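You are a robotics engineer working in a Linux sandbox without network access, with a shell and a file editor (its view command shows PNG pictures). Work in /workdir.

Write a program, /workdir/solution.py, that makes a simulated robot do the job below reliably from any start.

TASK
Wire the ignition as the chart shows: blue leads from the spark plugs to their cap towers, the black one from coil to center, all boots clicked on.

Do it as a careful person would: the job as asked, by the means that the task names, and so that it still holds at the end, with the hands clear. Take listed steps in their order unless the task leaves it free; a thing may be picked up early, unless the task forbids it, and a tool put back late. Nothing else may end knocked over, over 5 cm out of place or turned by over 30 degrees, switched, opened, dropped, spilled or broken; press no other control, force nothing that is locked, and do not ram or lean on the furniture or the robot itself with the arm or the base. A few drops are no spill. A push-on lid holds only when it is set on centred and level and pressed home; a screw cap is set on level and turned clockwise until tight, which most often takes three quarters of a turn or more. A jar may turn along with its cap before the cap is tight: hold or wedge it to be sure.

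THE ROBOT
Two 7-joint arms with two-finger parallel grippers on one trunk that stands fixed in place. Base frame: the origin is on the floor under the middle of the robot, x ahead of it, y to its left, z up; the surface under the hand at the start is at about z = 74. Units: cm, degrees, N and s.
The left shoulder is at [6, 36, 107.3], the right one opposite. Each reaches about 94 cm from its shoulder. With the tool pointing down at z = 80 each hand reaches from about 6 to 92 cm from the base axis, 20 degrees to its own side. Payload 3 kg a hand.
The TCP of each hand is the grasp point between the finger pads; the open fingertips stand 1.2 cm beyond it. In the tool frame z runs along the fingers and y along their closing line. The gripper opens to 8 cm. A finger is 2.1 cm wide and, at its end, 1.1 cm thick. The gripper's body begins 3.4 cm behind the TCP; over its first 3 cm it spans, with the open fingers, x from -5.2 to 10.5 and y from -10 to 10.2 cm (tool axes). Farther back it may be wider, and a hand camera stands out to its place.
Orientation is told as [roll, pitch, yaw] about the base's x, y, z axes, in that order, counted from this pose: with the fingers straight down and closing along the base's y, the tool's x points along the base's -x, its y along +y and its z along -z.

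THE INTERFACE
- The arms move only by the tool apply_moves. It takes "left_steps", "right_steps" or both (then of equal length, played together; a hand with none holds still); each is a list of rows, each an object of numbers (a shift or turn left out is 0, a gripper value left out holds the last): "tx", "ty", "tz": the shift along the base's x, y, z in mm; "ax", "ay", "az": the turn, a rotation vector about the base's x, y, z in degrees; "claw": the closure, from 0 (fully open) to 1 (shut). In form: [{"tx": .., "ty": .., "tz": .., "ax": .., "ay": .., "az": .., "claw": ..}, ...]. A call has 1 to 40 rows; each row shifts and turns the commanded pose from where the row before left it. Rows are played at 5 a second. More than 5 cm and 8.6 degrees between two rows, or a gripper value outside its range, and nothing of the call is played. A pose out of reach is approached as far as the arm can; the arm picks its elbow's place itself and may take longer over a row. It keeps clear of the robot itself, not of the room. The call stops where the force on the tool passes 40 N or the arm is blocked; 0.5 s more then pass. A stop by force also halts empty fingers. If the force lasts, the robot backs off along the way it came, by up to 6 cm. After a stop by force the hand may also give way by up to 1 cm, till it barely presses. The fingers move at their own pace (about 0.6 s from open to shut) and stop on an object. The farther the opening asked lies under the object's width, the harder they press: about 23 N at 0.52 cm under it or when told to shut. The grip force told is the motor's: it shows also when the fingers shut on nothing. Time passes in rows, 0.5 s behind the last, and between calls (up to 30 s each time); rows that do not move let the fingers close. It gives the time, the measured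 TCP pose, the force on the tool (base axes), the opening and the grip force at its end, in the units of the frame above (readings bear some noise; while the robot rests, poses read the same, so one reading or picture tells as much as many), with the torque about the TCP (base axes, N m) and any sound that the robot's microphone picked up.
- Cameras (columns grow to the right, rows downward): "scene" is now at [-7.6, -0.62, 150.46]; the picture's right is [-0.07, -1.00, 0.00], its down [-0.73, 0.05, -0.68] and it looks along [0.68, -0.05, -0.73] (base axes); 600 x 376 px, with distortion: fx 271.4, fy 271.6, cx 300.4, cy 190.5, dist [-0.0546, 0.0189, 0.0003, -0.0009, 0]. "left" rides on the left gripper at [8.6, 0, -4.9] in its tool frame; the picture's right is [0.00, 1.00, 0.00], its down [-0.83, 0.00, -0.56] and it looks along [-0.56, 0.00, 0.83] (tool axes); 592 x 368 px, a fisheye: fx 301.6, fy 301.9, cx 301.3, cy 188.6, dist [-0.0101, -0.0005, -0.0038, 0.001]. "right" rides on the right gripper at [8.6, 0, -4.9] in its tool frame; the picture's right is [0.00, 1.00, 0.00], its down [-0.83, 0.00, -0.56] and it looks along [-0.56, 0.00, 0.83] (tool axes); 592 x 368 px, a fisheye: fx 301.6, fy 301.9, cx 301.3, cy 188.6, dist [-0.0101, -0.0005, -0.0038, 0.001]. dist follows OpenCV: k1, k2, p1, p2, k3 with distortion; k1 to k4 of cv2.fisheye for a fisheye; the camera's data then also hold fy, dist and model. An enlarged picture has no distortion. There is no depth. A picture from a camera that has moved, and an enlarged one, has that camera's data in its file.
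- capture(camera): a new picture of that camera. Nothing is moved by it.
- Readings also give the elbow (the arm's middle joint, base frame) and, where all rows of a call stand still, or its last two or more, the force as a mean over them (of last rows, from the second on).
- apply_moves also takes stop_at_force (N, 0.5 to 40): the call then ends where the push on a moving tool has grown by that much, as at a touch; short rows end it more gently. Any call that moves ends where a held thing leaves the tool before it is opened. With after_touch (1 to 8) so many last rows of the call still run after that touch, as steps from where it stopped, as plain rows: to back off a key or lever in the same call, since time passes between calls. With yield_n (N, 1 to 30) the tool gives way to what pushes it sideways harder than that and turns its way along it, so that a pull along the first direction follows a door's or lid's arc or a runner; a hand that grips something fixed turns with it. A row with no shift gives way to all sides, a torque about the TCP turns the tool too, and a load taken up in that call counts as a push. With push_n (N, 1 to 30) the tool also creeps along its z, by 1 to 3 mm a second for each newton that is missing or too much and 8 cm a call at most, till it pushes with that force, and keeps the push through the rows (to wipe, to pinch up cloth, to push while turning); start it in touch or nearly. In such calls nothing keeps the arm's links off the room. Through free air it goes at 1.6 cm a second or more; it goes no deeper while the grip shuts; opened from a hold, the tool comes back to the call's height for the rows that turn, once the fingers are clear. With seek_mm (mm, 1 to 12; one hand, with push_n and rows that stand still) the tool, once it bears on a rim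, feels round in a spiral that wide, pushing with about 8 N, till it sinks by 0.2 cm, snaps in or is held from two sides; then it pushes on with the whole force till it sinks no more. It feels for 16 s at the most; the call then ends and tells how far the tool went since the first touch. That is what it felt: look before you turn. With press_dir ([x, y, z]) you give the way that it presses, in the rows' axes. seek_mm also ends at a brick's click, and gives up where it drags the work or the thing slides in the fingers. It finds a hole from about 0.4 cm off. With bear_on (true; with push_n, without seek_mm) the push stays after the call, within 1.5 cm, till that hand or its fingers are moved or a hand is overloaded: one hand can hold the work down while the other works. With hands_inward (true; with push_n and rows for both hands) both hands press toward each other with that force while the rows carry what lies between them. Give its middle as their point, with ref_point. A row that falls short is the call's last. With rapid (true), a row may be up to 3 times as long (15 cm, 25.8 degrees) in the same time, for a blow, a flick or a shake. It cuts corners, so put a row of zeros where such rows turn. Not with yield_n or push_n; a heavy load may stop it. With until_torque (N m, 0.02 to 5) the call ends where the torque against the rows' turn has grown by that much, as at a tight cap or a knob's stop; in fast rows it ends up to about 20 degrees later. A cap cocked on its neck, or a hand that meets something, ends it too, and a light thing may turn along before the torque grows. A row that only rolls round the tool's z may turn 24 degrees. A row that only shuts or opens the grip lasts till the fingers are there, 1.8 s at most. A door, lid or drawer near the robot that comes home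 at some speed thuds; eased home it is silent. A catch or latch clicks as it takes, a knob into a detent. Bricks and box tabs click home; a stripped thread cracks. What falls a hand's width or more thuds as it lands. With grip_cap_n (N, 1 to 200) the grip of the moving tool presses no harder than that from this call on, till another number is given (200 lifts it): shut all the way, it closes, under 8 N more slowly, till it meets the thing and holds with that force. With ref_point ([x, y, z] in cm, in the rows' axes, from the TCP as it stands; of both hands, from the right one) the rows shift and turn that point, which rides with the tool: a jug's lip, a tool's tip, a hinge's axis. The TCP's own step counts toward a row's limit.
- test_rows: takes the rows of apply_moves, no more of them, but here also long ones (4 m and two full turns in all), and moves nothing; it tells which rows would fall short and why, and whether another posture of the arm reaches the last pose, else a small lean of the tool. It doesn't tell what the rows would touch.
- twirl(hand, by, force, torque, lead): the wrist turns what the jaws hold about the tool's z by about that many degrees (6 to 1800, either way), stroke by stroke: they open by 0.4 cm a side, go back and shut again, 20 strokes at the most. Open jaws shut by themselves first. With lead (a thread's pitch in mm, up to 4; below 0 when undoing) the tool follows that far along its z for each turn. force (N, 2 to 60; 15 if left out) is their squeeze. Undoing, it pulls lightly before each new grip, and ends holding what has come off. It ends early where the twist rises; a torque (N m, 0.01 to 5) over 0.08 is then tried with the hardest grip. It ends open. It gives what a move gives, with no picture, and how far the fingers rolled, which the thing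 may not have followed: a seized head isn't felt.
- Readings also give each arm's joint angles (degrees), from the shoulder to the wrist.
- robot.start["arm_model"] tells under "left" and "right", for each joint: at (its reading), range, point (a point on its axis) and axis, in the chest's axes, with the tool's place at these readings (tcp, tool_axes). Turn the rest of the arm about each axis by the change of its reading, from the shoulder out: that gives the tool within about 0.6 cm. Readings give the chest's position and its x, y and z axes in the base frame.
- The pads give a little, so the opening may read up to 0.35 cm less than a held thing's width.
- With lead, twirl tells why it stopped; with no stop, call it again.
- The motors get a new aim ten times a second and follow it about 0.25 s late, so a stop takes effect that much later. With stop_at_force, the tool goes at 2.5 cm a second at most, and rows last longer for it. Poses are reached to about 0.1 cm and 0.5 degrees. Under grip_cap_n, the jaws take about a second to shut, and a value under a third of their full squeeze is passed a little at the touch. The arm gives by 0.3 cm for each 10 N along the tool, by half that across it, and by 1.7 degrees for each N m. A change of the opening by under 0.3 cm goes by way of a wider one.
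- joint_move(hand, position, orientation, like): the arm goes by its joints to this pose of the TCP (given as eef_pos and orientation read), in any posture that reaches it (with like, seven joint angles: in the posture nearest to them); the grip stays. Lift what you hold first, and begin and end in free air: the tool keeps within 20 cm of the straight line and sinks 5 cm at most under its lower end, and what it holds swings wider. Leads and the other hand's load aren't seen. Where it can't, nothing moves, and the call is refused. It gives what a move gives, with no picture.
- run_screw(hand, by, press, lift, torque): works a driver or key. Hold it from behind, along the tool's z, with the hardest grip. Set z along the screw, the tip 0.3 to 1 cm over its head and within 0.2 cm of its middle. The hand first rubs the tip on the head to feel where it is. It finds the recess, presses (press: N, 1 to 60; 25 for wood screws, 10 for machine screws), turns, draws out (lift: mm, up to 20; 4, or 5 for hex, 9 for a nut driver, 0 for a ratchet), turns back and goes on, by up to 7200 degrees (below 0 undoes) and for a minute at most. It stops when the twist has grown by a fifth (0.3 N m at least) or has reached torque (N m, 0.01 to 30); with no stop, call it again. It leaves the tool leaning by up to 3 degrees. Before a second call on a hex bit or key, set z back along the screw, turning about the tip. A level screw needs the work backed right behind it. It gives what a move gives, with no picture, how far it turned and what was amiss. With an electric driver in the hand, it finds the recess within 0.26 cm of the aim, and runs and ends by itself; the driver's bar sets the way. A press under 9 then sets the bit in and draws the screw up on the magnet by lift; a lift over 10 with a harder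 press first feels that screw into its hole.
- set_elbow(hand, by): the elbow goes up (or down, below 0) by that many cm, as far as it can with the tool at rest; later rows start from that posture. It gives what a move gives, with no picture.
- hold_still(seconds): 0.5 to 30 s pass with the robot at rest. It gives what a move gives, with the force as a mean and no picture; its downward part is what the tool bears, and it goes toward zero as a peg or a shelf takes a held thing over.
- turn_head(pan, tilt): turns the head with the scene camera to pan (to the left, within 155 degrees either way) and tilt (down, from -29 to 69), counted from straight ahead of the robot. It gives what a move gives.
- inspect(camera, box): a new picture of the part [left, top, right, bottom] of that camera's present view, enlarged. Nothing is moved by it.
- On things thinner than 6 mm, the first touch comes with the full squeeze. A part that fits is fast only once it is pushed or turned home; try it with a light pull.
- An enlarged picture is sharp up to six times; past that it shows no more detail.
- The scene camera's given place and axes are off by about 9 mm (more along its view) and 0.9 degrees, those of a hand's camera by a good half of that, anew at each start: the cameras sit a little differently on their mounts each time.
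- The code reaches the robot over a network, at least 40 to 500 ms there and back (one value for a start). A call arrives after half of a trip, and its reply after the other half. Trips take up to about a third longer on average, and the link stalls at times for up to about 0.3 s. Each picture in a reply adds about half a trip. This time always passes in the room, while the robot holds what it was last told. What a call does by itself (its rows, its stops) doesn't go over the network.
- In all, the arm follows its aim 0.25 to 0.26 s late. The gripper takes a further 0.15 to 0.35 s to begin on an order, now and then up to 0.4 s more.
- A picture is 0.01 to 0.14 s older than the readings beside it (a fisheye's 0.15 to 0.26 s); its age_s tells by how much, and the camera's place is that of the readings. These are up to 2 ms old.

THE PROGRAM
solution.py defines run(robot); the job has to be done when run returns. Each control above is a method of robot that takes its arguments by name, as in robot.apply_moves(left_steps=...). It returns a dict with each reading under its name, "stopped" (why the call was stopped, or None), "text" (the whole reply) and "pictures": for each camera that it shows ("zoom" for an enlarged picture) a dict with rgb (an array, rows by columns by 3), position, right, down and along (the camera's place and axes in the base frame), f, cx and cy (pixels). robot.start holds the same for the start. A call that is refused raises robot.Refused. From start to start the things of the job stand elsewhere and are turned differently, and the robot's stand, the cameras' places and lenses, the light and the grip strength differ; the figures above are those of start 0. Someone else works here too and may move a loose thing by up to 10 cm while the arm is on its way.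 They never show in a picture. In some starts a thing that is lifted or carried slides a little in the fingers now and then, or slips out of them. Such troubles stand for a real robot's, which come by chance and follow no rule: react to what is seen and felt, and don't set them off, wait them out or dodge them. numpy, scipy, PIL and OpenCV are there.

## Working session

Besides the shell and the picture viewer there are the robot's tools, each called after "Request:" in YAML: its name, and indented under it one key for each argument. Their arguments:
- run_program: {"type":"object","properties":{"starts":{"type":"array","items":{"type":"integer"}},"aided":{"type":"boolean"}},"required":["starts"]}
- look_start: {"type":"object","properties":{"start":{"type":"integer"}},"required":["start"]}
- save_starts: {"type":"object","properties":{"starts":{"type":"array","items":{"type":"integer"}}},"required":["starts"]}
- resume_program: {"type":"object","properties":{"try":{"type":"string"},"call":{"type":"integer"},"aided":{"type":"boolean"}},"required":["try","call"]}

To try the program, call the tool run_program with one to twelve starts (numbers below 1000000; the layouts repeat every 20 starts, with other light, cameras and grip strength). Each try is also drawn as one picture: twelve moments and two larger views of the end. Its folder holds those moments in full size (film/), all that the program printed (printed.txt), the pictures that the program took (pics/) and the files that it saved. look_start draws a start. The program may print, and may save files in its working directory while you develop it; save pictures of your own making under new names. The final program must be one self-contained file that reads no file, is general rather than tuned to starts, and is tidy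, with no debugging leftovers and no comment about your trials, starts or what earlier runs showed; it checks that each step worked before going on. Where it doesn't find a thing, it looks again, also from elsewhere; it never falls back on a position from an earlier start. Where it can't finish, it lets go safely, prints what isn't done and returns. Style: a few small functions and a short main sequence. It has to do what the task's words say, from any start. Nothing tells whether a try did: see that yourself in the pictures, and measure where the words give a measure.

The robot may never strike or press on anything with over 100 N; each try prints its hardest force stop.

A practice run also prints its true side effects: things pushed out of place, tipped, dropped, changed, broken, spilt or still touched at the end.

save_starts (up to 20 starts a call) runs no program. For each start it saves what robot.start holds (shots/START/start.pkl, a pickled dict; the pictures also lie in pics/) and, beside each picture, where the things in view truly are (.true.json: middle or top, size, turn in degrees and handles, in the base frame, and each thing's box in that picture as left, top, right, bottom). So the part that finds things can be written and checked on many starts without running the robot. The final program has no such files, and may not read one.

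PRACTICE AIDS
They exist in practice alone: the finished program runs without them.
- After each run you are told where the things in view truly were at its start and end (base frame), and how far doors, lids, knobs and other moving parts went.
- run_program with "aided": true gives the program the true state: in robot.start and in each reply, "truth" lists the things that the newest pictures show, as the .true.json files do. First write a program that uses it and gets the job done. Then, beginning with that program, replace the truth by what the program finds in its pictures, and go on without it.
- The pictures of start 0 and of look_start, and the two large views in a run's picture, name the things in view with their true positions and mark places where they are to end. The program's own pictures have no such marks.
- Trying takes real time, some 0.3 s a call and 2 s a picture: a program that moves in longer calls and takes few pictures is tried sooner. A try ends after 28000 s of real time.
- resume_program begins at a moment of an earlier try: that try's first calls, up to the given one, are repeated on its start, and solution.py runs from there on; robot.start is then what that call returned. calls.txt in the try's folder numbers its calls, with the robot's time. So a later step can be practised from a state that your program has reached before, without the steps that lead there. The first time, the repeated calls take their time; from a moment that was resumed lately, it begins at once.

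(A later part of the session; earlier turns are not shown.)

```bash
cd /workdir && cat -n main.py | sed -n 1,330p
```

```text
     1	"""Wires the ignition as its chart shows.
     2	
     3	One hand lifts a lead by a boot, the other catches the boot that hangs below, and each clicks its boot on.
     4	Lengths are in cm, angles in degrees. A boot's frame lies in its elbow: the cable leaves along x, the mouth faces -z.
     5	"""
     6	from collections import namedtuple
     7	from contextlib import suppress
     8	
     9	import cv2
    10	import numpy as np
    11	from scipy.optimize import least_squares, linear_sum_assignment, minimize
    12	from scipy.spatial.transform import Rotation as Rot
    13	
    14	X, Y, Z = np.eye(3)
    15	TABLE = 74
    16	WORK_AREA = np.array([62, 0, TABLE])
    17	SIDE = {'left': 1, 'right': -1}
    18	HAND = {1: 'left', -1: 'right'}
    19	LENGTH = {'blue': 35, 'black': 30}
    20	OPEN, WIDE, AJAR, SHUT = 0, .3, .66, 1
    21	MID_YAW = -55
    22	GOOD_FIT = .33
    23	
    24	End = namedtuple('End', 'hand seat')
    25	Lead = namedtuple('Lead', 'name colour first second waiting')
    26	
    27	
    28	class Trouble(Exception):
    29	    """A step that did not work."""
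    30	
    31	
    32	# Geometry
    33	
    34	def turn(yaw=0, pitch=0, roll=0):
    35	    return Rot.from_euler('xyz', [roll, pitch, yaw], degrees=True)
    36	
    37	
    38	def bearing(vector):
    39	    return np.degrees(np.arctan2(vector[1], vector[0]))
    40	
    41	
    42	class Pose:
    43	    def __init__(self, at=0 * X, turned=turn()):
    44	        self.at, self.turned = np.array(at, float), turned
    45	
    46	    def __mul__(self, other):
    47	        if isinstance(other, Pose):
    48	            return Pose(self * other.at, self.turned * other.turned)
    49	        return self.at + self.turned.apply(other)
    50	
    51	    def __add__(self, shift):
    52	        return Pose(self.at + shift, self.turned)
    53	
    54	    def inv(self):
    55	        return Pose(-self.turned.inv().apply(self.at), self.turned.inv())
    56	
    57	    def yaw(self):
    58	        return bearing(self.turned.apply(X))
    59	
    60	    def raised(self, height):
    61	        return self + max(height - self.at[2], 0) * Z
    62	
    63	    def gap(self, other):
    64	        return np.linalg.norm(self.at - other.at), np.degrees((self.turned.inv() * other.turned).magnitude())
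    65	
    66	
    67	def wrist(hand, turned):
    68	    """A turn as a yaw, counted round the way that this hand's wrist goes, and a lean."""
    69	    lowest = MID_YAW * SIDE[hand] - 180
    70	    yaw = (2 * bearing(turned.as_quat()[[3, 2]]) - lowest) % 360 + lowest
    71	    return np.r_[yaw, (turn(-yaw) * turned).as_rotvec(degrees=True)]
    72	
    73	
    74	def within_reach(hand, pose):
    75	    """The pose, drawn towards the shoulder as far as a hand that points down needs it."""
    76	    out = (pose.at - [6, 36 * SIDE[hand], 0]) * [1, 1, 0]
    77	    radius = 7 + np.sqrt(72 ** 2 - (pose.at[2] - 86) ** 2)
    78	    return pose + out * min(radius / np.linalg.norm(out) - 1, 0)
    79	
    80	
    81	def rows(hand, start, end, count):
    82	    angles = np.linspace(wrist(hand, start.turned), wrist(hand, end.turned), count + 1)
    83	    turns = [turn(a[0]) * Rot.from_rotvec(a[1:], degrees=True) for a in angles]
    84	    steps = [np.r_[10 * (end.at - start.at) / count, (b * a.inv()).as_rotvec(degrees=True)] for a, b in zip(turns, turns[1:])]
    85	    return [dict(zip(('tx', 'ty', 'tz', 'ax', 'ay', 'az'), step.tolist())) for step in steps]
    86	
    87	
    88	# The shapes of the parts, as convex pieces with a shade. The board's frame lies amid the tips of the cap's towers.
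    89	
    90	def lathe(*profile):
    91	    """Points on a body of revolution, from (height, radius) pairs."""
    92	    a = np.linspace(0, 2 * np.pi, 32, endpoint=False)
    93	    return np.vstack([np.c_[r * np.cos(a), r * np.sin(a), h + 0 * a] for h, r in profile])
    94	
    95	
    96	def placed(parts):
    97	    return [(cloud + offset, shade) for shape, offset in parts for cloud, shade in shape]
    98	
    99	
   100	BOOT = [(lathe((-2.6, .98), (-2.24, .98)), 220),
   101	        (lathe((-2.24, .89), (.27, .89), (.5, .82), (.7, .63), (.83, .35), (.87, .08)), 220),
   102	        (lathe((0, .7), (.8, .7), (2.3, .5), (2.4, .38))[:, ::-1], 220)]
   103	STUD = [(lathe((-2, .5), (-.85, .5), (-.73, .42)), 20), (lathe((-.73, .3), (-.27, .315), (0, .22)), 220)]
   104	PLUG = [(lathe((-2.15, .75), (-1.9, .75)), 220)] + STUD
   105	TOWER = [(lathe((-2.9, .89), (-2.1, .89), (-2, .82)), 220)] + STUD
   106	RING = [turn(150 - 60 * i).apply(5 * X) for i in range(6)]
   107	ROW = [np.array([-14, 11.5 - 4.6 * i, -5.1]) for i in range(6)]
   108	CENTRE, COIL, MID_ROW = 1.9 * Z, np.array([1, -14.5, .7]), np.mean(ROW, 0)
   109	TIPS = [(TOWER, p) for p in RING + [CENTRE]] + [(PLUG, p) for p in ROW] + [(TOWER, COIL)]
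   110	PARTS = [([(lathe((-6.5, 6.5), (-4, 6.5)), 20)] + placed(TIPS[:7]), 0 * X),
   111	         (placed((PLUG, p - MID_ROW) for p in ROW), MID_ROW),
   112	         ([(lathe((-12.6, 2.5), (-4.4, 2.5)), 20)] + TOWER, COIL)]
   113	BOARD = placed(PARTS)
   114	SEATED = .85 * Z
   115	GRASP = Pose(-.5 * Z, turn(0, -7))
   116	
   117	
   118	# Seeing
   119	
   120	def edges(image):
   121	    """Edge directions, doubled so that it does not matter which side is the brighter."""
   122	    down, right = np.gradient(cv2.GaussianBlur(np.log(np.float32(image) + 25), (0, 0), 1), axis=(0, 1))
   123	    slope = np.atleast_3d(right + 1j * down)
   124	    size = np.linalg.norm(slope, axis=2)
   125	    field = (slope ** 2).sum(2) / (size + 1e-4) / (size + .05)
   126	    return np.float32(np.dstack([field.real, field.imag]))
   127	
   128	
   129	def axes_of(picture):
   130	    return np.array([picture[k] for k in ('right', 'down', 'along')])
   131	
   132	
   133	class View:
   134	    """An enlarged picture. The mount is the camera's error in place and turn, in the camera's own frame."""
   135	
   136	    def __init__(self, picture, camera, frame, mount):
   137	        self.picture, self.camera, self.frame, self.rgb = picture, camera, frame, picture['rgb']
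   138	        self.f, self.centre = picture['f'], np.array([picture['cx'], picture['cy']])
   139	        self.edges = edges(self.rgb)
   140	        self.correct(mount)
   141	
   142	    def correct(self, mount):
   143	        self.axes = Rot.from_rotvec(mount[3:] @ self.frame, degrees=True).apply(axes_of(self.picture))
   144	        self.eye = self.picture['position'] + mount[:3] @ self.frame
   145	
   146	    def project(self, points):
   147	        seen = (points - self.eye) @ self.axes.T
   148	        return seen[..., :2] / np.maximum(seen[..., 2:], .1) * self.f + self.centre
   149	
   150	    def ray(self, pixel):
   151	        ray = np.r_[(pixel - self.centre) / self.f, 1] @ self.axes
   152	        return ray / np.linalg.norm(ray)
   153	
   154	    def scale(self, point):
   155	        return self.f / np.linalg.norm(point - self.eye)
   156	
   157	    def shows(self, point):
   158	        return (abs(self.project(point) / self.rgb.shape[1::-1] - .5) < .45).all()
   159	
   160	    def mask(self, colour, blur=.1):
   161	        r, g, b = np.float32(cv2.GaussianBlur(self.rgb, (0, 0), .8)).transpose(2, 0, 1) + 3
   162	        chosen = {'blue': (b > 1.5 * r) & (b > 1.2 * g),
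   163	                  'orange': (r > 1.9 * b) & (r < 2 * g) & (r > 1.3 * g),
   164	                  'black': np.maximum(r, b) < .55 * np.median(g)}[colour]
   165	        return cv2.GaussianBlur(np.float32(chosen), (0, 0), blur, borderType=cv2.BORDER_CONSTANT)
   166	
   167	    def share(self, colour, point):
   168	        """How much of the picture round that point has the colour."""
   169	        return cv2.getRectSubPix(self.mask(colour, .4 * self.scale(point)), (1, 1), self.project(point)).item()
   170	
   171	    def blobs(self, colour, size, height):
   172	        """Places at that height where the colour is thick for its size, the nearest to the robot first."""
   173	        thick = np.uint8(self.mask(colour, size * self.scale(WORK_AREA)) > .72)
   174	        rays = [self.ray(pixel) for pixel in cv2.connectedComponentsWithStats(thick)[3][1:]]
   175	        return sorted((self.eye + ray * (height - self.eye[2]) / ray[2] for ray in rays if ray[2] < 0), key=lambda p: p[0])
   176	
   177	    def match(self, shape, pose, reach):
   178	        """Slides the shape's outline over the picture: the best score, and the pose so shifted."""
   179	        pieces = [self.project(pose * cloud) for cloud, _ in shape]
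   180	        corner = np.floor(np.vstack(pieces).min(0)) - 5
   181	        size = np.int32(np.vstack(pieces).max(0) - corner + 6)
   182	        if size.max() > 900:
   183	            return 0, pose
   184	        drawn = np.zeros(4 * size[::-1], np.uint8)
   185	        for pixels, (_, shade) in zip(pieces, shape):
   186	            cv2.fillConvexPoly(drawn, cv2.convexHull(np.int32((pixels - corner) * 4 + 2)), shade)
   187	        pattern, pad = edges(cv2.resize(drawn, size, interpolation=cv2.INTER_AREA)), int(reach * self.scale(pose.at)) + 2
   188	        window = cv2.warpAffine(self.edges, np.c_[np.eye(2), pad - corner], size + 2 * pad)
   189	        scores = cv2.matchTemplate(window, pattern, cv2.TM_CCORR) / np.linalg.norm(pattern, axis=2).sum()
   190	        _, best, _, (u, v) = cv2.minMaxLoc(scores[1:-1, 1:-1])
   191	        fine = [(a - c) / (2 * min(a - 2 * b + c, -1e-9)) for a, b, c in (scores[v + 1, u:u + 3], scores[v:v + 3, u + 1])]
   192	        pixel = self.project(pose.at) + [u, v] + np.clip(fine, -1, 1) + 1 - pad
   193	        return best, Pose(self.eye + self.ray(pixel) * np.linalg.norm(pose.at - self.eye), pose.turned)
   194	
   195	    def search(self, shape, guesses, reach):
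   196	        return sorted((self.match(shape, guess, reach) for guess in guesses), key=lambda m: -m[0])
   197	
   198	    def refine(self, boot, stiffness):
   199	        """Varies a boot's distance and, against the stiffness, its turn till its outline fits best."""
   200	        def trial(x):
   201	            turned = boot.turned * Rot.from_rotvec(10 * x[1:], degrees=True)
   202	            return self.match(BOOT, Pose(boot.at + .04 * x[0] * (boot.at - self.eye), turned), .5)
   203	
   204	        return trial(minimize(lambda x: stiffness * x[1:] @ x[1:] - trial(x)[0], np.zeros(4), method='Nelder-Mead',
   205	                              options=dict(initial_simplex=np.eye(5, 4) - .2, xatol=.05, maxfev=150)).x)
   206	
   207	    def boot(self, guesses, reach, stiffness=.002):
   208	        """The pose of the boot that lies near one of the guesses, or None."""
   209	        score, boot = max((self.refine(b, stiffness) for _, b in self.search(BOOT, guesses, reach)[:3]), key=lambda m: m[0])
   210	        return boot if score > GOOD_FIT else None
   211	
   212	
   213	def spot_board(view):
   214	    guesses = [Pose(cap + 4.2 * Z, turn(yaw)) for cap in view.blobs('orange', 2, TABLE + 9)[:3] for yaw in range(-30, 31, 2)]
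   215	    return next((board for score, board in view.search(BOARD, guesses, 4) if score > .1), None)
   216	
   217	
   218	def adjust(views, board, mounts, parts, reach):
   219	    """Finds the parts in all views, then solves for the board's pose and the cameras' mounts together."""
   220	    seen = [(view, offset, *view.match(shape, board * Pose(offset), reach))
   221	            for view in views for shape, offset in parts if view.shows(board * offset)]
   222	    seen = [(view, offset, view.project(found.at), score / view.scale(found.at)) for view, offset, score, found in seen]
   223	
   224	    def misfit(x):
   225	        mounts.update(zip(mounts, x[4:].reshape(-1, 6)))
   226	        for view in views:
   227	            view.correct(mounts[view.camera])
   228	        return np.concatenate([(view.project(x[:3] + turn(x[3]).apply(offset)) - pixel) * weight / (.04 * reach)
   229	                               for view, offset, pixel, weight in seen] + [x[4:] / 1.5])
   230	
   231	    x = least_squares(misfit, np.concatenate([board.at, [board.yaw()], *mounts.values()]), loss='cauchy').x
   232	    return Pose(x[:3], turn(x[3])), np.median(abs(misfit(x)))
   233	
   234	
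   235	def read_chart(view, board):
   236	    """The plugs (0 is the left one) of the cap's towers, clockwise from tower 1, by matching the discs' digits."""
   237	    discs = []
   238	    for outline in cv2.findContours(np.uint8(view.mask('blue') > .5), cv2.RETR_EXTERNAL, cv2.CHAIN_APPROX_NONE)[0]:
   239	        centre, radius = cv2.minEnclosingCircle(outline)
   240	        if radius > 1.1 * view.scale(board * (20 * X)) and cv2.contourArea(cv2.convexHull(outline)) > 2.2 * radius ** 2:
   241	            digit = cv2.resize(cv2.getRectSubPix(view.rgb[..., 0], (int(1.4 * radius),) * 2, centre), (28, 28))
   242	            ray = view.ray(np.array(centre))
   243	            discs.append((-ray[1:] / ray[0], digit))
   244	    if len(discs) != 12:
   245	        return None
   246	    discs.sort(key=lambda disc: disc[0][1])
   247	    middle = np.mean([place for place, _ in discs[:6]], 0)
   248	    ring, row = sorted(discs[:6], key=lambda d: bearing(d[0] - middle)), sorted(discs[6:], key=lambda d: d[0][0])
   249	    alike = np.array([[cv2.matchTemplate(a, b[3:-3, 4:-4], cv2.TM_CCOEFF_NORMED).max() for _, b in row] for _, a in ring])
   250	    towers, plugs = linear_sum_assignment(-alike)
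   251	    return np.roll(plugs, -plugs.argmin()) if alike[towers, plugs].min() > .6 else None
   252	
   253	
   254	# The robot
   255	
   256	class Cell:
   257	    """The robot and what it knows: the board, the cameras' mounts, each hand's grip on a boot, a half fitted lead."""
   258	
   259	    def __init__(self, robot):
   260	        self.robot, self.now = robot, robot.start
   261	        self.mounts = {camera: np.zeros(6) for camera in ('scene', *SIDE)}
   262	        self.board, self.grips, self.half_fitted = None, {}, False
   263	
   264	    def pose(self, hand):
   265	        return Pose(self.now[hand + '_eef_pos'], turn(*self.now[hand + '_orientation'][::-1]))
   266	
   267	    def boot(self, hand):
   268	        return self.pose(hand) * self.grips[hand].inv()
   269	
   270	    def roll(self, hand):
   271	        return self.grips[hand].turned.inv().as_euler('xyz', degrees=True)[0]
   272	
   273	    def flaw(self, hand):
   274	        """Over 1 where the grip is no good for pushing the boot on."""
   275	        shift, angle = self.grips[hand].gap(GRASP)
   276	        return max(shift / 1.4, angle / 25, abs(self.now[hand + '_grip_width'] - 1.8) / .35)
   277	
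   278	    def heard(self, sound):
   279	        return any(line.startswith('heard') and sound in line for line in self.now['text'].splitlines())
   280	
   281	    def do(self, control, **arguments):
   282	        try:
   283	            self.now = getattr(self.robot, control)(**arguments)
   284	        except self.robot.Refused as refusal:
   285	            raise Trouble(refusal)
   286	        lost = [hand for hand in self.grips if self.now[hand + '_grip_width'] < .25]
   287	        for hand in lost:
   288	            del self.grips[hand]
   289	        if self.half_fitted and self.heard('pop'):
   290	            self.half_fitted = False
   291	            raise Trouble('a boot came off its terminal')
   292	        if lost:
   293	            raise Trouble(f'the {lost[0]} hand lost its boot')
   294	
   295	    def play(self, steps, **options):
   296	        self.do('apply_moves', **{hand + '_steps': some for hand, some in steps.items()}, **options)
   297	
   298	    def move(self, paths, step=3, **options):
   299	        """Takes one hand or both through lists of poses."""
   300	        at, steps = {hand: self.pose(hand) for hand in paths}, {hand: [] for hand in paths}
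   301	        for poses in zip(*paths.values()):
   302	            to = dict(zip(paths, poses))
   303	            count = 1 + int(max(max(at[h].gap(to[h])[0] / step, np.linalg.norm(wrist(h, at[h].turned) - wrist(h, to[h].turned)) / 8.2)
   304	                                for h in paths))
   305	            steps, at = {hand: steps[hand] + rows(hand, at[hand], to[hand], count) for hand in paths}, to
   306	        for i in range(0, max(map(len, steps.values())), 40):
   307	            self.play({hand: steps[hand][i:i + 40] for hand in paths}, **options)
   308	            if self.now['stopped'] or 'out of reach' in self.now['text']:
   309	                break
   310	        if max(self.pose(hand).gap(at[hand])[0] for hand in paths) > (1 if self.now['stopped'] else 2.5):
   311	            raise Trouble(self.now['stopped'] or 'a hand fell short of its aim')
   312	
   313	    def carry(self, paths, step=2.5):
   314	        """Takes the held boots through lists of poses; each keeps the roll that it has in its hand."""
   315	        self.move({hand: [pose * Pose(turned=turn(roll=self.roll(hand))) * self.grips[hand] for pose in path]
   316	                   for hand, path in paths.items()}, step)
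   317	
   318	    def lift(self):
   319	        self.move({hand: [self.pose(hand).raised(TABLE + 23)] for hand in self.grips}, 1.5)
   320	
   321	    def release(self, hand, claw):
   322	        self.grips.pop(hand, None)
   323	        self.play({hand: [{'claw': claw}]})
   324	
   325	    def park(self, hand):
   326	        """Opens the hand, draws it back along its fingers and takes it home, to a posture that suits the next move."""
   327	        now, home = self.pose(hand), Pose([52, 34 * SIDE[hand], 105])
   328	        if now.gap(home)[0] > 1:
   329	            self.release(hand, min(AJAR, max(1 - self.now[hand + '_grip_width'] / 8, 0)))
   330	            upright = Pose(now * (15 * Z), turn(wrist(hand, now.turned)[0])).raised(100)
```

```bash
cd /workdir && cat -n main.py | sed -n 330,700p; cat wrap.py fault.py
```

```text
   330	            upright = Pose(now * (15 * Z), turn(wrist(hand, now.turned)[0])).raised(100)
   331	            self.move({hand: [now * Pose(6 * Z), within_reach(hand, upright)] * int(now.at[2] < 110) + [home]}, 4)
   332	            self.do('joint_move', hand=hand, position=home.at.tolist(), orientation=[0, 0, 0], like=[2, -12, 0, 135, 0, 56, 2])
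   333	
   334	    def park_empty(self):
   335	        for hand in sorted(set(SIDE) - set(self.grips), key=lambda hand: -SIDE[hand] * self.pose(hand).at[1]):
   336	            self.park(hand)
   337	
   338	    def look(self, camera, point, half):
   339	        """A view of what lies within half of the point."""
   340	        self.do('hold_still', seconds=.5)
   341	        whole = self.robot.capture(camera=camera)['pictures'][camera]
   342	        seen, size = axes_of(whole) @ (point - whole['position']), np.array(whole['rgb'].shape[1::-1])
   343	        distance = np.linalg.norm(seen)
   344	        depth = seen[2] if camera == 'scene' else distance * np.sinc(np.arccos(seen[2] / distance) / np.pi)
   345	        pixel = np.clip(whole['f'] * seen[:2] / depth + [whole['cx'], whole['cy']], 0, size)
   346	        box = np.clip(pixel + whole['f'] * np.arctan(half / distance) * np.array([[-1], [1]]), 0, size)
   347	        zoom = self.robot.inspect(camera=camera, box=np.int32(box).ravel().tolist())['pictures']['zoom']
   348	        return View(zoom, camera, axes_of(whole), self.mounts[camera])
   349	
   350	    def views(self, point, half):
   351	        """Views of a place, as many as are asked for: from the head, then from each hand."""
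   352	        yield self.look('scene', point, half)
   353	        for hand, side in SIDE.items():
   354	            self.move({hand: [Pose([50, 16 * side, 108], turn(0, bearing([point[0] - 41, 113 - point[2]]) - 58))]})
   355	            view = self.look(hand, point, half)
   356	            self.park(hand)
   357	            yield view
   358	
   359	    def find(self, name, point, half, reader):
   360	        for view in self.views(point, half):
   361	            found = reader(view)
   362	            if found is not None:
   363	                return found
   364	        raise Trouble(f'no {name} is to be seen')
   365	
   366	
   367	# The job
   368	
   369	def survey(cell):
   370	    """Finds the board, then measures it and the cameras' mounts from close by. Returns the views taken."""
   371	    board = cell.find('ignition board', WORK_AREA, 32, spot_board)
   372	    middle = board * [-6.5, -2, -2]
   373	    views = [cell.look('scene', middle, 16)]
   374	    for hand, side in SIDE.items():
   375	        for place, yaw, pitch in (([-7.5, -1, 14], 0, 0), ([-9.5, -1, 8], 0, -25),
   376	                                  ([-5.5, -1 - 3 * side, 10], -60 * side, 0), ([-5.5, -1 + 3 * side, 10], 45 * side, 0)):
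   377	            cell.release(hand, OPEN)
   378	            cell.move({hand: [board * Pose(place, turn(yaw, pitch))]})
   379	            views.append(cell.look(hand, middle, 16))
   380	            if len(views) == 2:
   381	                board = spot_board(views[-1]) or board
   382	        cell.park(hand)
   383	    for parts, reach in ((PARTS, 3), (PARTS, 1), (TIPS, .5), (TIPS, .25)):
   384	        board, misfit = adjust(views, board, cell.mounts, parts, reach)
   385	    if misfit > 2:
   386	        raise Trouble('the views of the board do not agree')
   387	    cell.board = board
   388	    return views
   389	
   390	
   391	def plan(cell, views):
   392	    """The leads in the order of fitting: far towers first, each cable round the side of the cap that its tower is on."""
   393	    board, leads = cell.board, []
   394	    plugs = cell.find('wiring chart', board * (20 * X), 20, lambda view: read_chart(view, board))
   395	    marked = np.argmin([sum(view.share('orange', board * (.52 * tip - 3 * Z)) for view in views) for tip in RING])
   396	
   397	    def end(side, tip, yaw):
   398	        return End(HAND[side], board * Pose(tip + SEATED, turn(yaw)))
   399	
   400	    for tower, yaw in ((2, 105), (3, -80), (1, 105), (4, -105), (0, 105), (5, -105)):
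   401	        plug, side = plugs[tower - marked], np.sign(yaw)
   402	        passage = 20 * Y if side > 0 else -9.5 * Y
   403	        leads.append(Lead(f'lead {plug + 1}', 'blue', end(side, ROW[plug], np.clip(bearing(passage - ROW[plug]), -28, 28)),
   404	                          end(-side, RING[tower], yaw), board * Pose(ROW[plug] + [19, -19 * side, 15.6], turn(135 * side))))
   405	    return leads + [Lead('coil lead', 'black', end(1, CENTRE, -110), end(-1, COIL, 180), board * Pose([0, -25, 10.5], turn(110)))]
   406	
   407	
   408	def seize(cell, hand, boot, grip):
   409	    """Closes in on a boot, looks at it once more and shuts the hand on it. grip(boot) is the hand's pose for that."""
   410	    cell.move({hand: [grip(boot) * Pose(4 * Z)]})
   411	    boot = cell.look(hand, boot.at, 7).boot([boot], 2)
   412	    if boot is None:
   413	        raise Trouble('the boot is not where it was')
   414	    cell.move({hand: [grip(boot) * Pose(2.8 * Z)]})
   415	    cell.move({hand: [grip(boot)]}, 1, stop_at_force=10)
   416	    cell.grips[hand] = boot.inv() * cell.pose(hand)
   417	    cell.play({hand: [{'claw': SHUT}, {}]})
   418	
   419	
   420	def by_barrel(boot):
   421	    return boot * GRASP
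   422	
   423	
   424	def by_sleeve(boot):
   425	    return Pose(boot * (2.2 * X), turn(boot.yaw())).raised(TABLE + 1.4)
   426	
   427	
   428	def fits_in(cell, hand, pose):
   429	    """Whether the hand can come down to that pose: upright, within its wrist's range, clear of the board and the chart."""
   430	    yaw, *lean = wrist(hand, pose.turned)
   431	    tops = np.vstack([cloud + 1.7 * Z for cloud, _ in BOARD] + [np.linspace([15, -30, 0], [15, 30, 0])])
   432	    x, y, z = (pose.inv() * (cell.board * tops)).T
   433	    return np.linalg.norm(lean) < 25 and abs(yaw - MID_YAW * SIDE[hand]) < 150 and not ((abs(x + 2.6) < 8.2) & (abs(y) < 10.3) & (z > 3)).any()
   434	
   435	
   436	def pick(cell, colour, noted):
   437	    """Takes a lead off the table by one boot: first one that has just come to lie there, last one that was tried before."""
   438	    def choose(view):
   439	        places = [p for p in view.blobs(colour, .55, TABLE + 2) for x, y, _ in [cell.board.inv() * p]
   440	                  if -28 < x < 14 and abs(y) < 46 and (abs(y) > 20.5 or x < -21.5)]
   441	        counts = [sum(np.linalg.norm(p - q) < 2 for q in noted) for p in places]
   442	        noted.extend(places * (not noted))
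   443	        ranked = sorted((n, p[0] > cell.board.at[0] - 15, abs(p[1] - cell.board.at[1]), *p) for n, p in zip(counts, places) if n < 3)
   444	        return np.array(ranked[0][3:]) if ranked else None
   445	
   446	    place = cell.find(f'loose {colour} lead', WORK_AREA, 32, choose)
   447	    noted.append(place)
   448	    hand = HAND[np.sign(place[1] - cell.board.at[1])]
   449	    cell.release(hand, AJAR)
   450	    cell.move({hand: [Pose(place + [0, 0, 24]), Pose(place + [0, 0, 13])]})
   451	    view = cell.look(hand, place, 7)
   452	    boot = view.boot([Pose(place + up * Z, turn(yaw, 0, roll))
   453	                      for roll, up in ((0, 1), (90, -1), (-90, -1)) for yaw in range(0, 360, 15)], 3)
   454	    if boot is None or view.share(colour, boot * -Z) < .5:
   455	        raise Trouble(f'what lies there is no {colour} boot')
   456	    grip = next((grip for grip in (by_barrel, by_sleeve) if fits_in(cell, hand, grip(boot))), None)
   457	    if grip is None:
   458	        raise Trouble('there is no room to take that boot')
   459	    cell.move({hand: [grip(boot).raised(TABLE + 15)]})
   460	    seize(cell, hand, boot, grip)
   461	
   462	
   463	def unplug(cell, lead):
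   464	    """Takes hold of the fitted boot of a lead whose other end did not go on."""
   465	    hand, seat = lead.first
   466	    if cell.grips:
   467	        cell.lift()
   468	        cell.carry({lead.second.hand: [lead.waiting]})
   469	    cell.release(hand, AJAR)
   470	    cell.move({hand: [by_barrel(seat).raised(TABLE + 25)]})
   471	    seize(cell, hand, seat, by_barrel)
   472	    cell.half_fitted = False
   473	
   474	
   475	def spread(cell, aside, height):
   476	    """Holds the lead between both hands, its boots upright and facing each other."""
   477	    cell.carry({hand: [Pose([60, cell.board.at[1] + aside + 13 * side, height], turn(-90 * side))] for hand, side in SIDE.items()})
   478	
   479	
   480	def hang(cell, colour):
   481	    """Lifts the lead till it hangs from one hand, its free boot's top towards the other. Returns that boot's likely pose."""
   482	    if len(cell.grips) == 2:
   483	        cell.lift()
   484	        spread(cell, 0, TABLE + 51)
   485	        cell.release(max(SIDE, key=cell.flaw), OPEN)
   486	        cell.park_empty()
   487	    hand, = cell.grips
   488	    side, boot, top = SIDE[hand], cell.boot(hand), TABLE + LENGTH[colour]
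   489	    lift = [within_reach(hand, Pose(boot * (along * X) * [1, 1, 0] + height * Z, turn(boot.yaw())))
   490	            for along, height in ((0, boot.at[2] + 3), (5, TABLE + 20), (17, top + 3), (17, top + 11))
   491	            if boot.at[2] + 2 < height < top + 12]
   492	    yaw = cell.roll(hand) - 90 * side
   493	    held = within_reach(hand, Pose([58, cell.board.at[1] + 29 * side, top + 25], turn(yaw)) * Pose(-6 * X))
   494	    cell.carry({hand: lift + [held]})
   495	    return Pose(held * [11.7, 0, 7 - LENGTH[colour]], turn(90 * side, -94))
   496	
   497	
   498	def catch(cell, expected):
   499	    """Takes the hanging boot with the free hand and brings both boots upright."""
   500	    holder, = cell.grips
   501	    side = SIDE[holder]
   502	    hand = HAND[-side]
   503	    cell.release(hand, WIDE)
   504	    cell.move({hand: [Pose([62, cell.board.at[1] - 7 * side, 108], turn(110 * side)), by_barrel(expected) * Pose(10 * Z)]})
   505	    boot = cell.look(hand, expected.at, 8).boot([expected * Pose(turned=turn(roll=a)) for a in range(-90, 91, 15)], 5)
   506	    if boot is None:
   507	        raise Trouble('the free boot is not to be seen')
   508	    twist = (expected.turned.inv() * boot.turned).as_rotvec(degrees=True)[0]
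   509	    if abs(twist) > 15:
   510	        cell.grips[holder] = Pose(turned=turn(roll=twist)) * cell.grips[holder]
   511	        raise Trouble('the free boot hangs twisted')
   512	    seize(cell, hand, boot, by_barrel)
   513	    spread(cell, 10 * side, TABLE + 28.6)
   514	    for hand in sorted(SIDE, key=cell.flaw, reverse=True):
   515	        check_grip(cell, hand)
   516	
   517	
   518	def check_grip(cell, hand):
   519	    """Looks whether the boot has slid in the fingers, and allows for that."""
   520	    boot = cell.boot(hand)
   521	    seen = cell.look(hand, boot.at, 5).boot([boot], 2, stiffness=.04)
   522	    if seen and max(np.divide(seen.gap(boot), (.3, 8))) > 1:
   523	        cell.grips[hand] = seen.inv() * cell.pose(hand)
   524	    if cell.flaw(hand) > 1:
   525	        raise Trouble(f'the {hand} hand needs a better grip')
   526	
   527	
   528	def click_on(cell, end):
   529	    """Pushes the held boot on till it clicks, feeling for the terminal if it bears on its rim."""
   530	    hand, seat = end
   531	    for _ in range(3):
   532	        cell.carry({hand: [seat + 4.75 * Z]})
   533	        check_grip(cell, hand)
   534	        cell.carry({hand: [seat + 2.25 * Z]}, 1.5)
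   535	        cell.play({hand: [{'tz': -4}] * 9}, stop_at_force=20)
   536	        if not cell.heard('snap'):
   537	            cell.play({hand: [{}] * 5}, push_n=20, seek_mm=8, press_dir=[0, 0, -1])
   538	        if cell.heard('snap'):
   539	            return cell.release(hand, AJAR)
   540	        cell.move({hand: [cell.pose(hand) + 2 * Z]}, 1)
   541	    raise Trouble('the boot does not click on')
   542	
   543	
   544	def fit(cell, lead):
   545	    """Clicks on the first boot while the other hand waits beside the cap, then the second."""
   546	    (first, near), (second, far) = lead.first, lead.second
   547	    cell.carry({first: [near.raised(TABLE + 25), near + 4.75 * Z], second: [lead.waiting + 3 * Z, lead.waiting]}, 3)
   548	    click_on(cell, lead.first)
   549	    cell.half_fitted = True
   550	    cell.park(first)
   551	    halfway = (wrist(second, lead.waiting.turned)[0] + wrist(second, far.turned)[0]) / 2
   552	    way = [Pose(far.at + [-3, 0, 14.75], turn(halfway)), far * Pose([3, 0, 10.75])]
   553	    cell.carry({second: [within_reach(second, pose) for pose in way] + [far + 4.75 * Z]})
   554	    click_on(cell, lead.second)
   555	    cell.half_fitted = False
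   556	
   557	
   558	def wire(cell, lead):
   559	    """Fits one lead; after a slip or a miss it starts again from whatever the hands still hold."""
   560	    noted = []
   561	    for _ in range(10):
   562	        try:
   563	            cell.park_empty()
   564	            if cell.half_fitted:
   565	                unplug(cell, lead)
   566	            elif not cell.grips:
   567	                pick(cell, lead.colour, noted)
   568	            catch(cell, hang(cell, lead.colour))
   569	            return fit(cell, lead)
   570	        except Trouble as trouble:
   571	            print(f'{lead.name}: {trouble}')
   572	    with suppress(Trouble):
   573	        if cell.grips and not cell.half_fitted:
   574	            hang(cell, lead.colour)
   575	            cell.move({hand: [Pose([55, 28 * SIDE[hand], TABLE + 8])] for hand in cell.grips}, stop_at_force=10)
   576	    raise Trouble(f'{lead.name} cannot be fitted')
   577	
   578	
   579	def unseen(cell, leads):
   580	    """The leads of which a boot is not to be seen on its terminal from any side."""
   581	    ends = [(lead, end) for lead in leads for end in (lead.first, lead.second)]
   582	    for view in cell.views(cell.board * [-6.5, -2, -2], 16):
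   583	        ends = [(lead, end) for lead, end in ends if view.share(lead.colour, end.seat.at) < .5]
   584	        if not ends:
   585	            break
   586	    return sorted({lead.name for lead, _ in ends})
   587	
   588	
   589	def run(robot):
   590	    cell, undone = Cell(robot), ['all leads']
   591	    try:
   592	        cell.park_empty()
   593	        leads = plan(cell, survey(cell))
   594	        undone = [lead.name for lead in leads]
   595	        for lead in leads:
   596	            wire(cell, lead)
   597	            undone.remove(lead.name)
   598	        cell.park_empty()
   599	        undone = unseen(cell, leads)
   600	    except Trouble as trouble:
   601	        print('Stopped:', trouble)
   602	        for hand in SIDE:
   603	            with suppress(Trouble):
   604	                cell.park(hand)
   605	    print('Not done: ' + ', '.join(undone) if undone else 'All seven leads are clicked on.')


# ---- dev wrapper ----
import builtins, sys, json, time, traceback
np.set_printoptions(precision=2, suppress=True, linewidth=250)
def log(*a): open('out.txt', 'a').write(' '.join(str(v) for v in a) + '\n')
def print(*a):
    log('PRINT', *a)
    if str(a[0]).startswith(('All', 'Not')): builtins.print(*a)
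def callers():
    f, n = sys._getframe(2), []
    while f and f.f_code.co_name not in ('run', 'run0', 'wire'):
        if f.f_code.co_name not in ('do', 'play', 'move', 'carry', 'call', '_do', '_look', '_boot'): n.append(f.f_code.co_name)
        f = f.f_back
    return '<'.join(n)
class Proxy:
    def __init__(s, robot): s.robot, s.start, s.Refused, s.n, s.last = robot, robot.start, robot.Refused, 0, None
    def __getattr__(s, name):
        def call(**kw):
            s.n += 1
            s.last = r = getattr(s.robot, name)(**kw)
            if 'left_eef_pos' in r and name != 'hold_still':
                extra = [l[:200] for l in r['text'].split('\n') if not l.startswith(('left_', 'right_', 'chest', 'head', 'time', 'left joints', 'right joints', 'stops so far')) and 'as was asked' not in l]
                hs = [h for h in SIDE if h + '_steps' in kw or kw.get('hand') == h]
                log('#%d' % s.n, r['time'], callers(), *[(h[0], r[h + '_eef_pos'], [round(a) for a in r[h + '_orientation']], [round(a) for a in r[h + '_ft_force']], r[h + '_grip_width']) for h in hs], *extra)
            return r
        return call
G = {}
look0, boot0, refine0, adjust0, wire0, run0 = Cell.look, View.boot, View.refine, adjust, wire, run
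def _look(s, camera, point, half):
    v = look0(s, camera, point, half); v.truth = s.robot.last.get('truth', []); v.n = s.robot.n; v.cell = s
    json.dump(dict(camera=camera, frame=v.frame.tolist(), mount=list(s.mounts[camera]), point=list(point), who=callers(), truth=v.truth,
                   hand=None if camera == 'scene' else [s.now[camera + '_eef_pos'], s.now[camera + '_orientation'], s.now[camera + '_grip_width']]), open('look_%03d.json' % v.n, 'w'), default=float)
    return v
def _refine(s, *a):
    r = refine0(s, *a); G['fits'].append(r); return r
def _boot(s, guesses, *a, **k):
    G['fits'] = []; t = time.time(); r = boot0(s, guesses, *a, **k)
    score, b = max(G['fits'], key=lambda m: m[0]); g = guesses[len(guesses) // 2]
    d = g.inv() * b; msg = ''
    tr = [t for t in s.truth if 'boot' in t['name'] and np.linalg.norm(t['centre'] - b.at) < 3]
    if tr:
        tr = min(tr, key=lambda t: np.linalg.norm(t['centre'] - b.at)); msg = 'ERR %s true yaw %s tilt %s' % (np.array([.6, 0, -.9]) - b.inv() * np.array(tr['centre']), tr.get('yaw'), tr.get('tilt'))
    log('   FIT', s.n, callers(), s.camera, 'score %.2f' % score, b.at, b.turned.as_euler('xyz', degrees=True).round(), *(('vs guess', d.at, d.turned.as_rotvec(degrees=True).round(1)) if len(guesses) < 20 else ()), msg, '%.1fs' % (time.time() - t))
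    im = s.rgb[..., ::-1].copy()
    for c, _ in BOOT: cv2.polylines(im, [cv2.convexHull(np.int32(s.project(b * c) * 16))], True, (0, 255, 0), 1, cv2.LINE_AA, 4)
    cv2.putText(im, '%d %s %.2f' % (s.n, callers().split('<')[0], score), (5, 30), 0, 1, (0, 255, 255), 2)
    cv2.imwrite('fit_%03d.jpg' % s.n, im)
    return r
def adjust(views, board, mounts, parts, reach):
    b, m = adjust0(views, board, mounts, parts, reach); log('   BOARD', b.at - [69.5, -5, 87.25], '%.2f misfit %.2f' % (b.yaw(), m), *mounts.values()); return b, m
def wire(cell, lead):
    log('LEAD', lead.name, lead.first.seat.at, lead.second.seat.at); G['lead'] = lead.name; return wire0(cell, lead)
Cell.look, View.boot, View.refine = _look, _boot, _refine
def run(robot):
    G['seed'] = int(abs(sum(robot.start['left_eef_pos'])) * 100)
    try: run0(Proxy(robot))
    except Exception: log(traceback.format_exc()); builtins.print('CRASH')

# ---- dev: own practice drops ----
KINDS = ['lift'] * 5 + ['spread', 'fit1', 'fit2']
wire1, call0 = wire, Proxy.__getattr__
def wire(cell, lead):
    G.setdefault('rng', np.random.default_rng(G['seed'] + SALT)); G['fault'] = G['rng'].choice(KINDS); G['cell'] = cell
    return wire1(cell, lead)
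def _getattr(s, name):
    f = call0(s, name)
    if name != 'apply_moves': return f
    def call(**kw):
        who, kind = callers(), G.get('fault'); hs = [h for h in SIDE if h + '_steps' in kw]; n = len(kw[hs[0] + '_steps'])
        hit = n > 5 and kind is not None and {'lift': who == 'hang', 'spread': who == 'spread<catch', 'fit1': who == 'fit' and len(hs) == 2, 'fit2': who == 'fit' and len(hs) == 1}[kind]
        if not hit: return f(**kw)
        G['fault'] = None; k = int(G['rng'].integers(3, n - 1)); h = hs[G['rng'].integers(len(hs))]
        log('FAULT', kind, h, k, n)
        kw = {a: [dict(r) for r in v[:k + 2]] if a.endswith('_steps') else v for a, v in kw.items()}; kw[h + '_steps'][k - 2]['claw'] = .45
        f(**kw); f(**{h + '_steps': [{}, {}, {}]})
        r = f(**{h + '_steps': [{'claw': 1}, {}]}); r['stopped'] = 'practice drop'
        return r
    return call
Proxy.__getattr__ = _getattr
```

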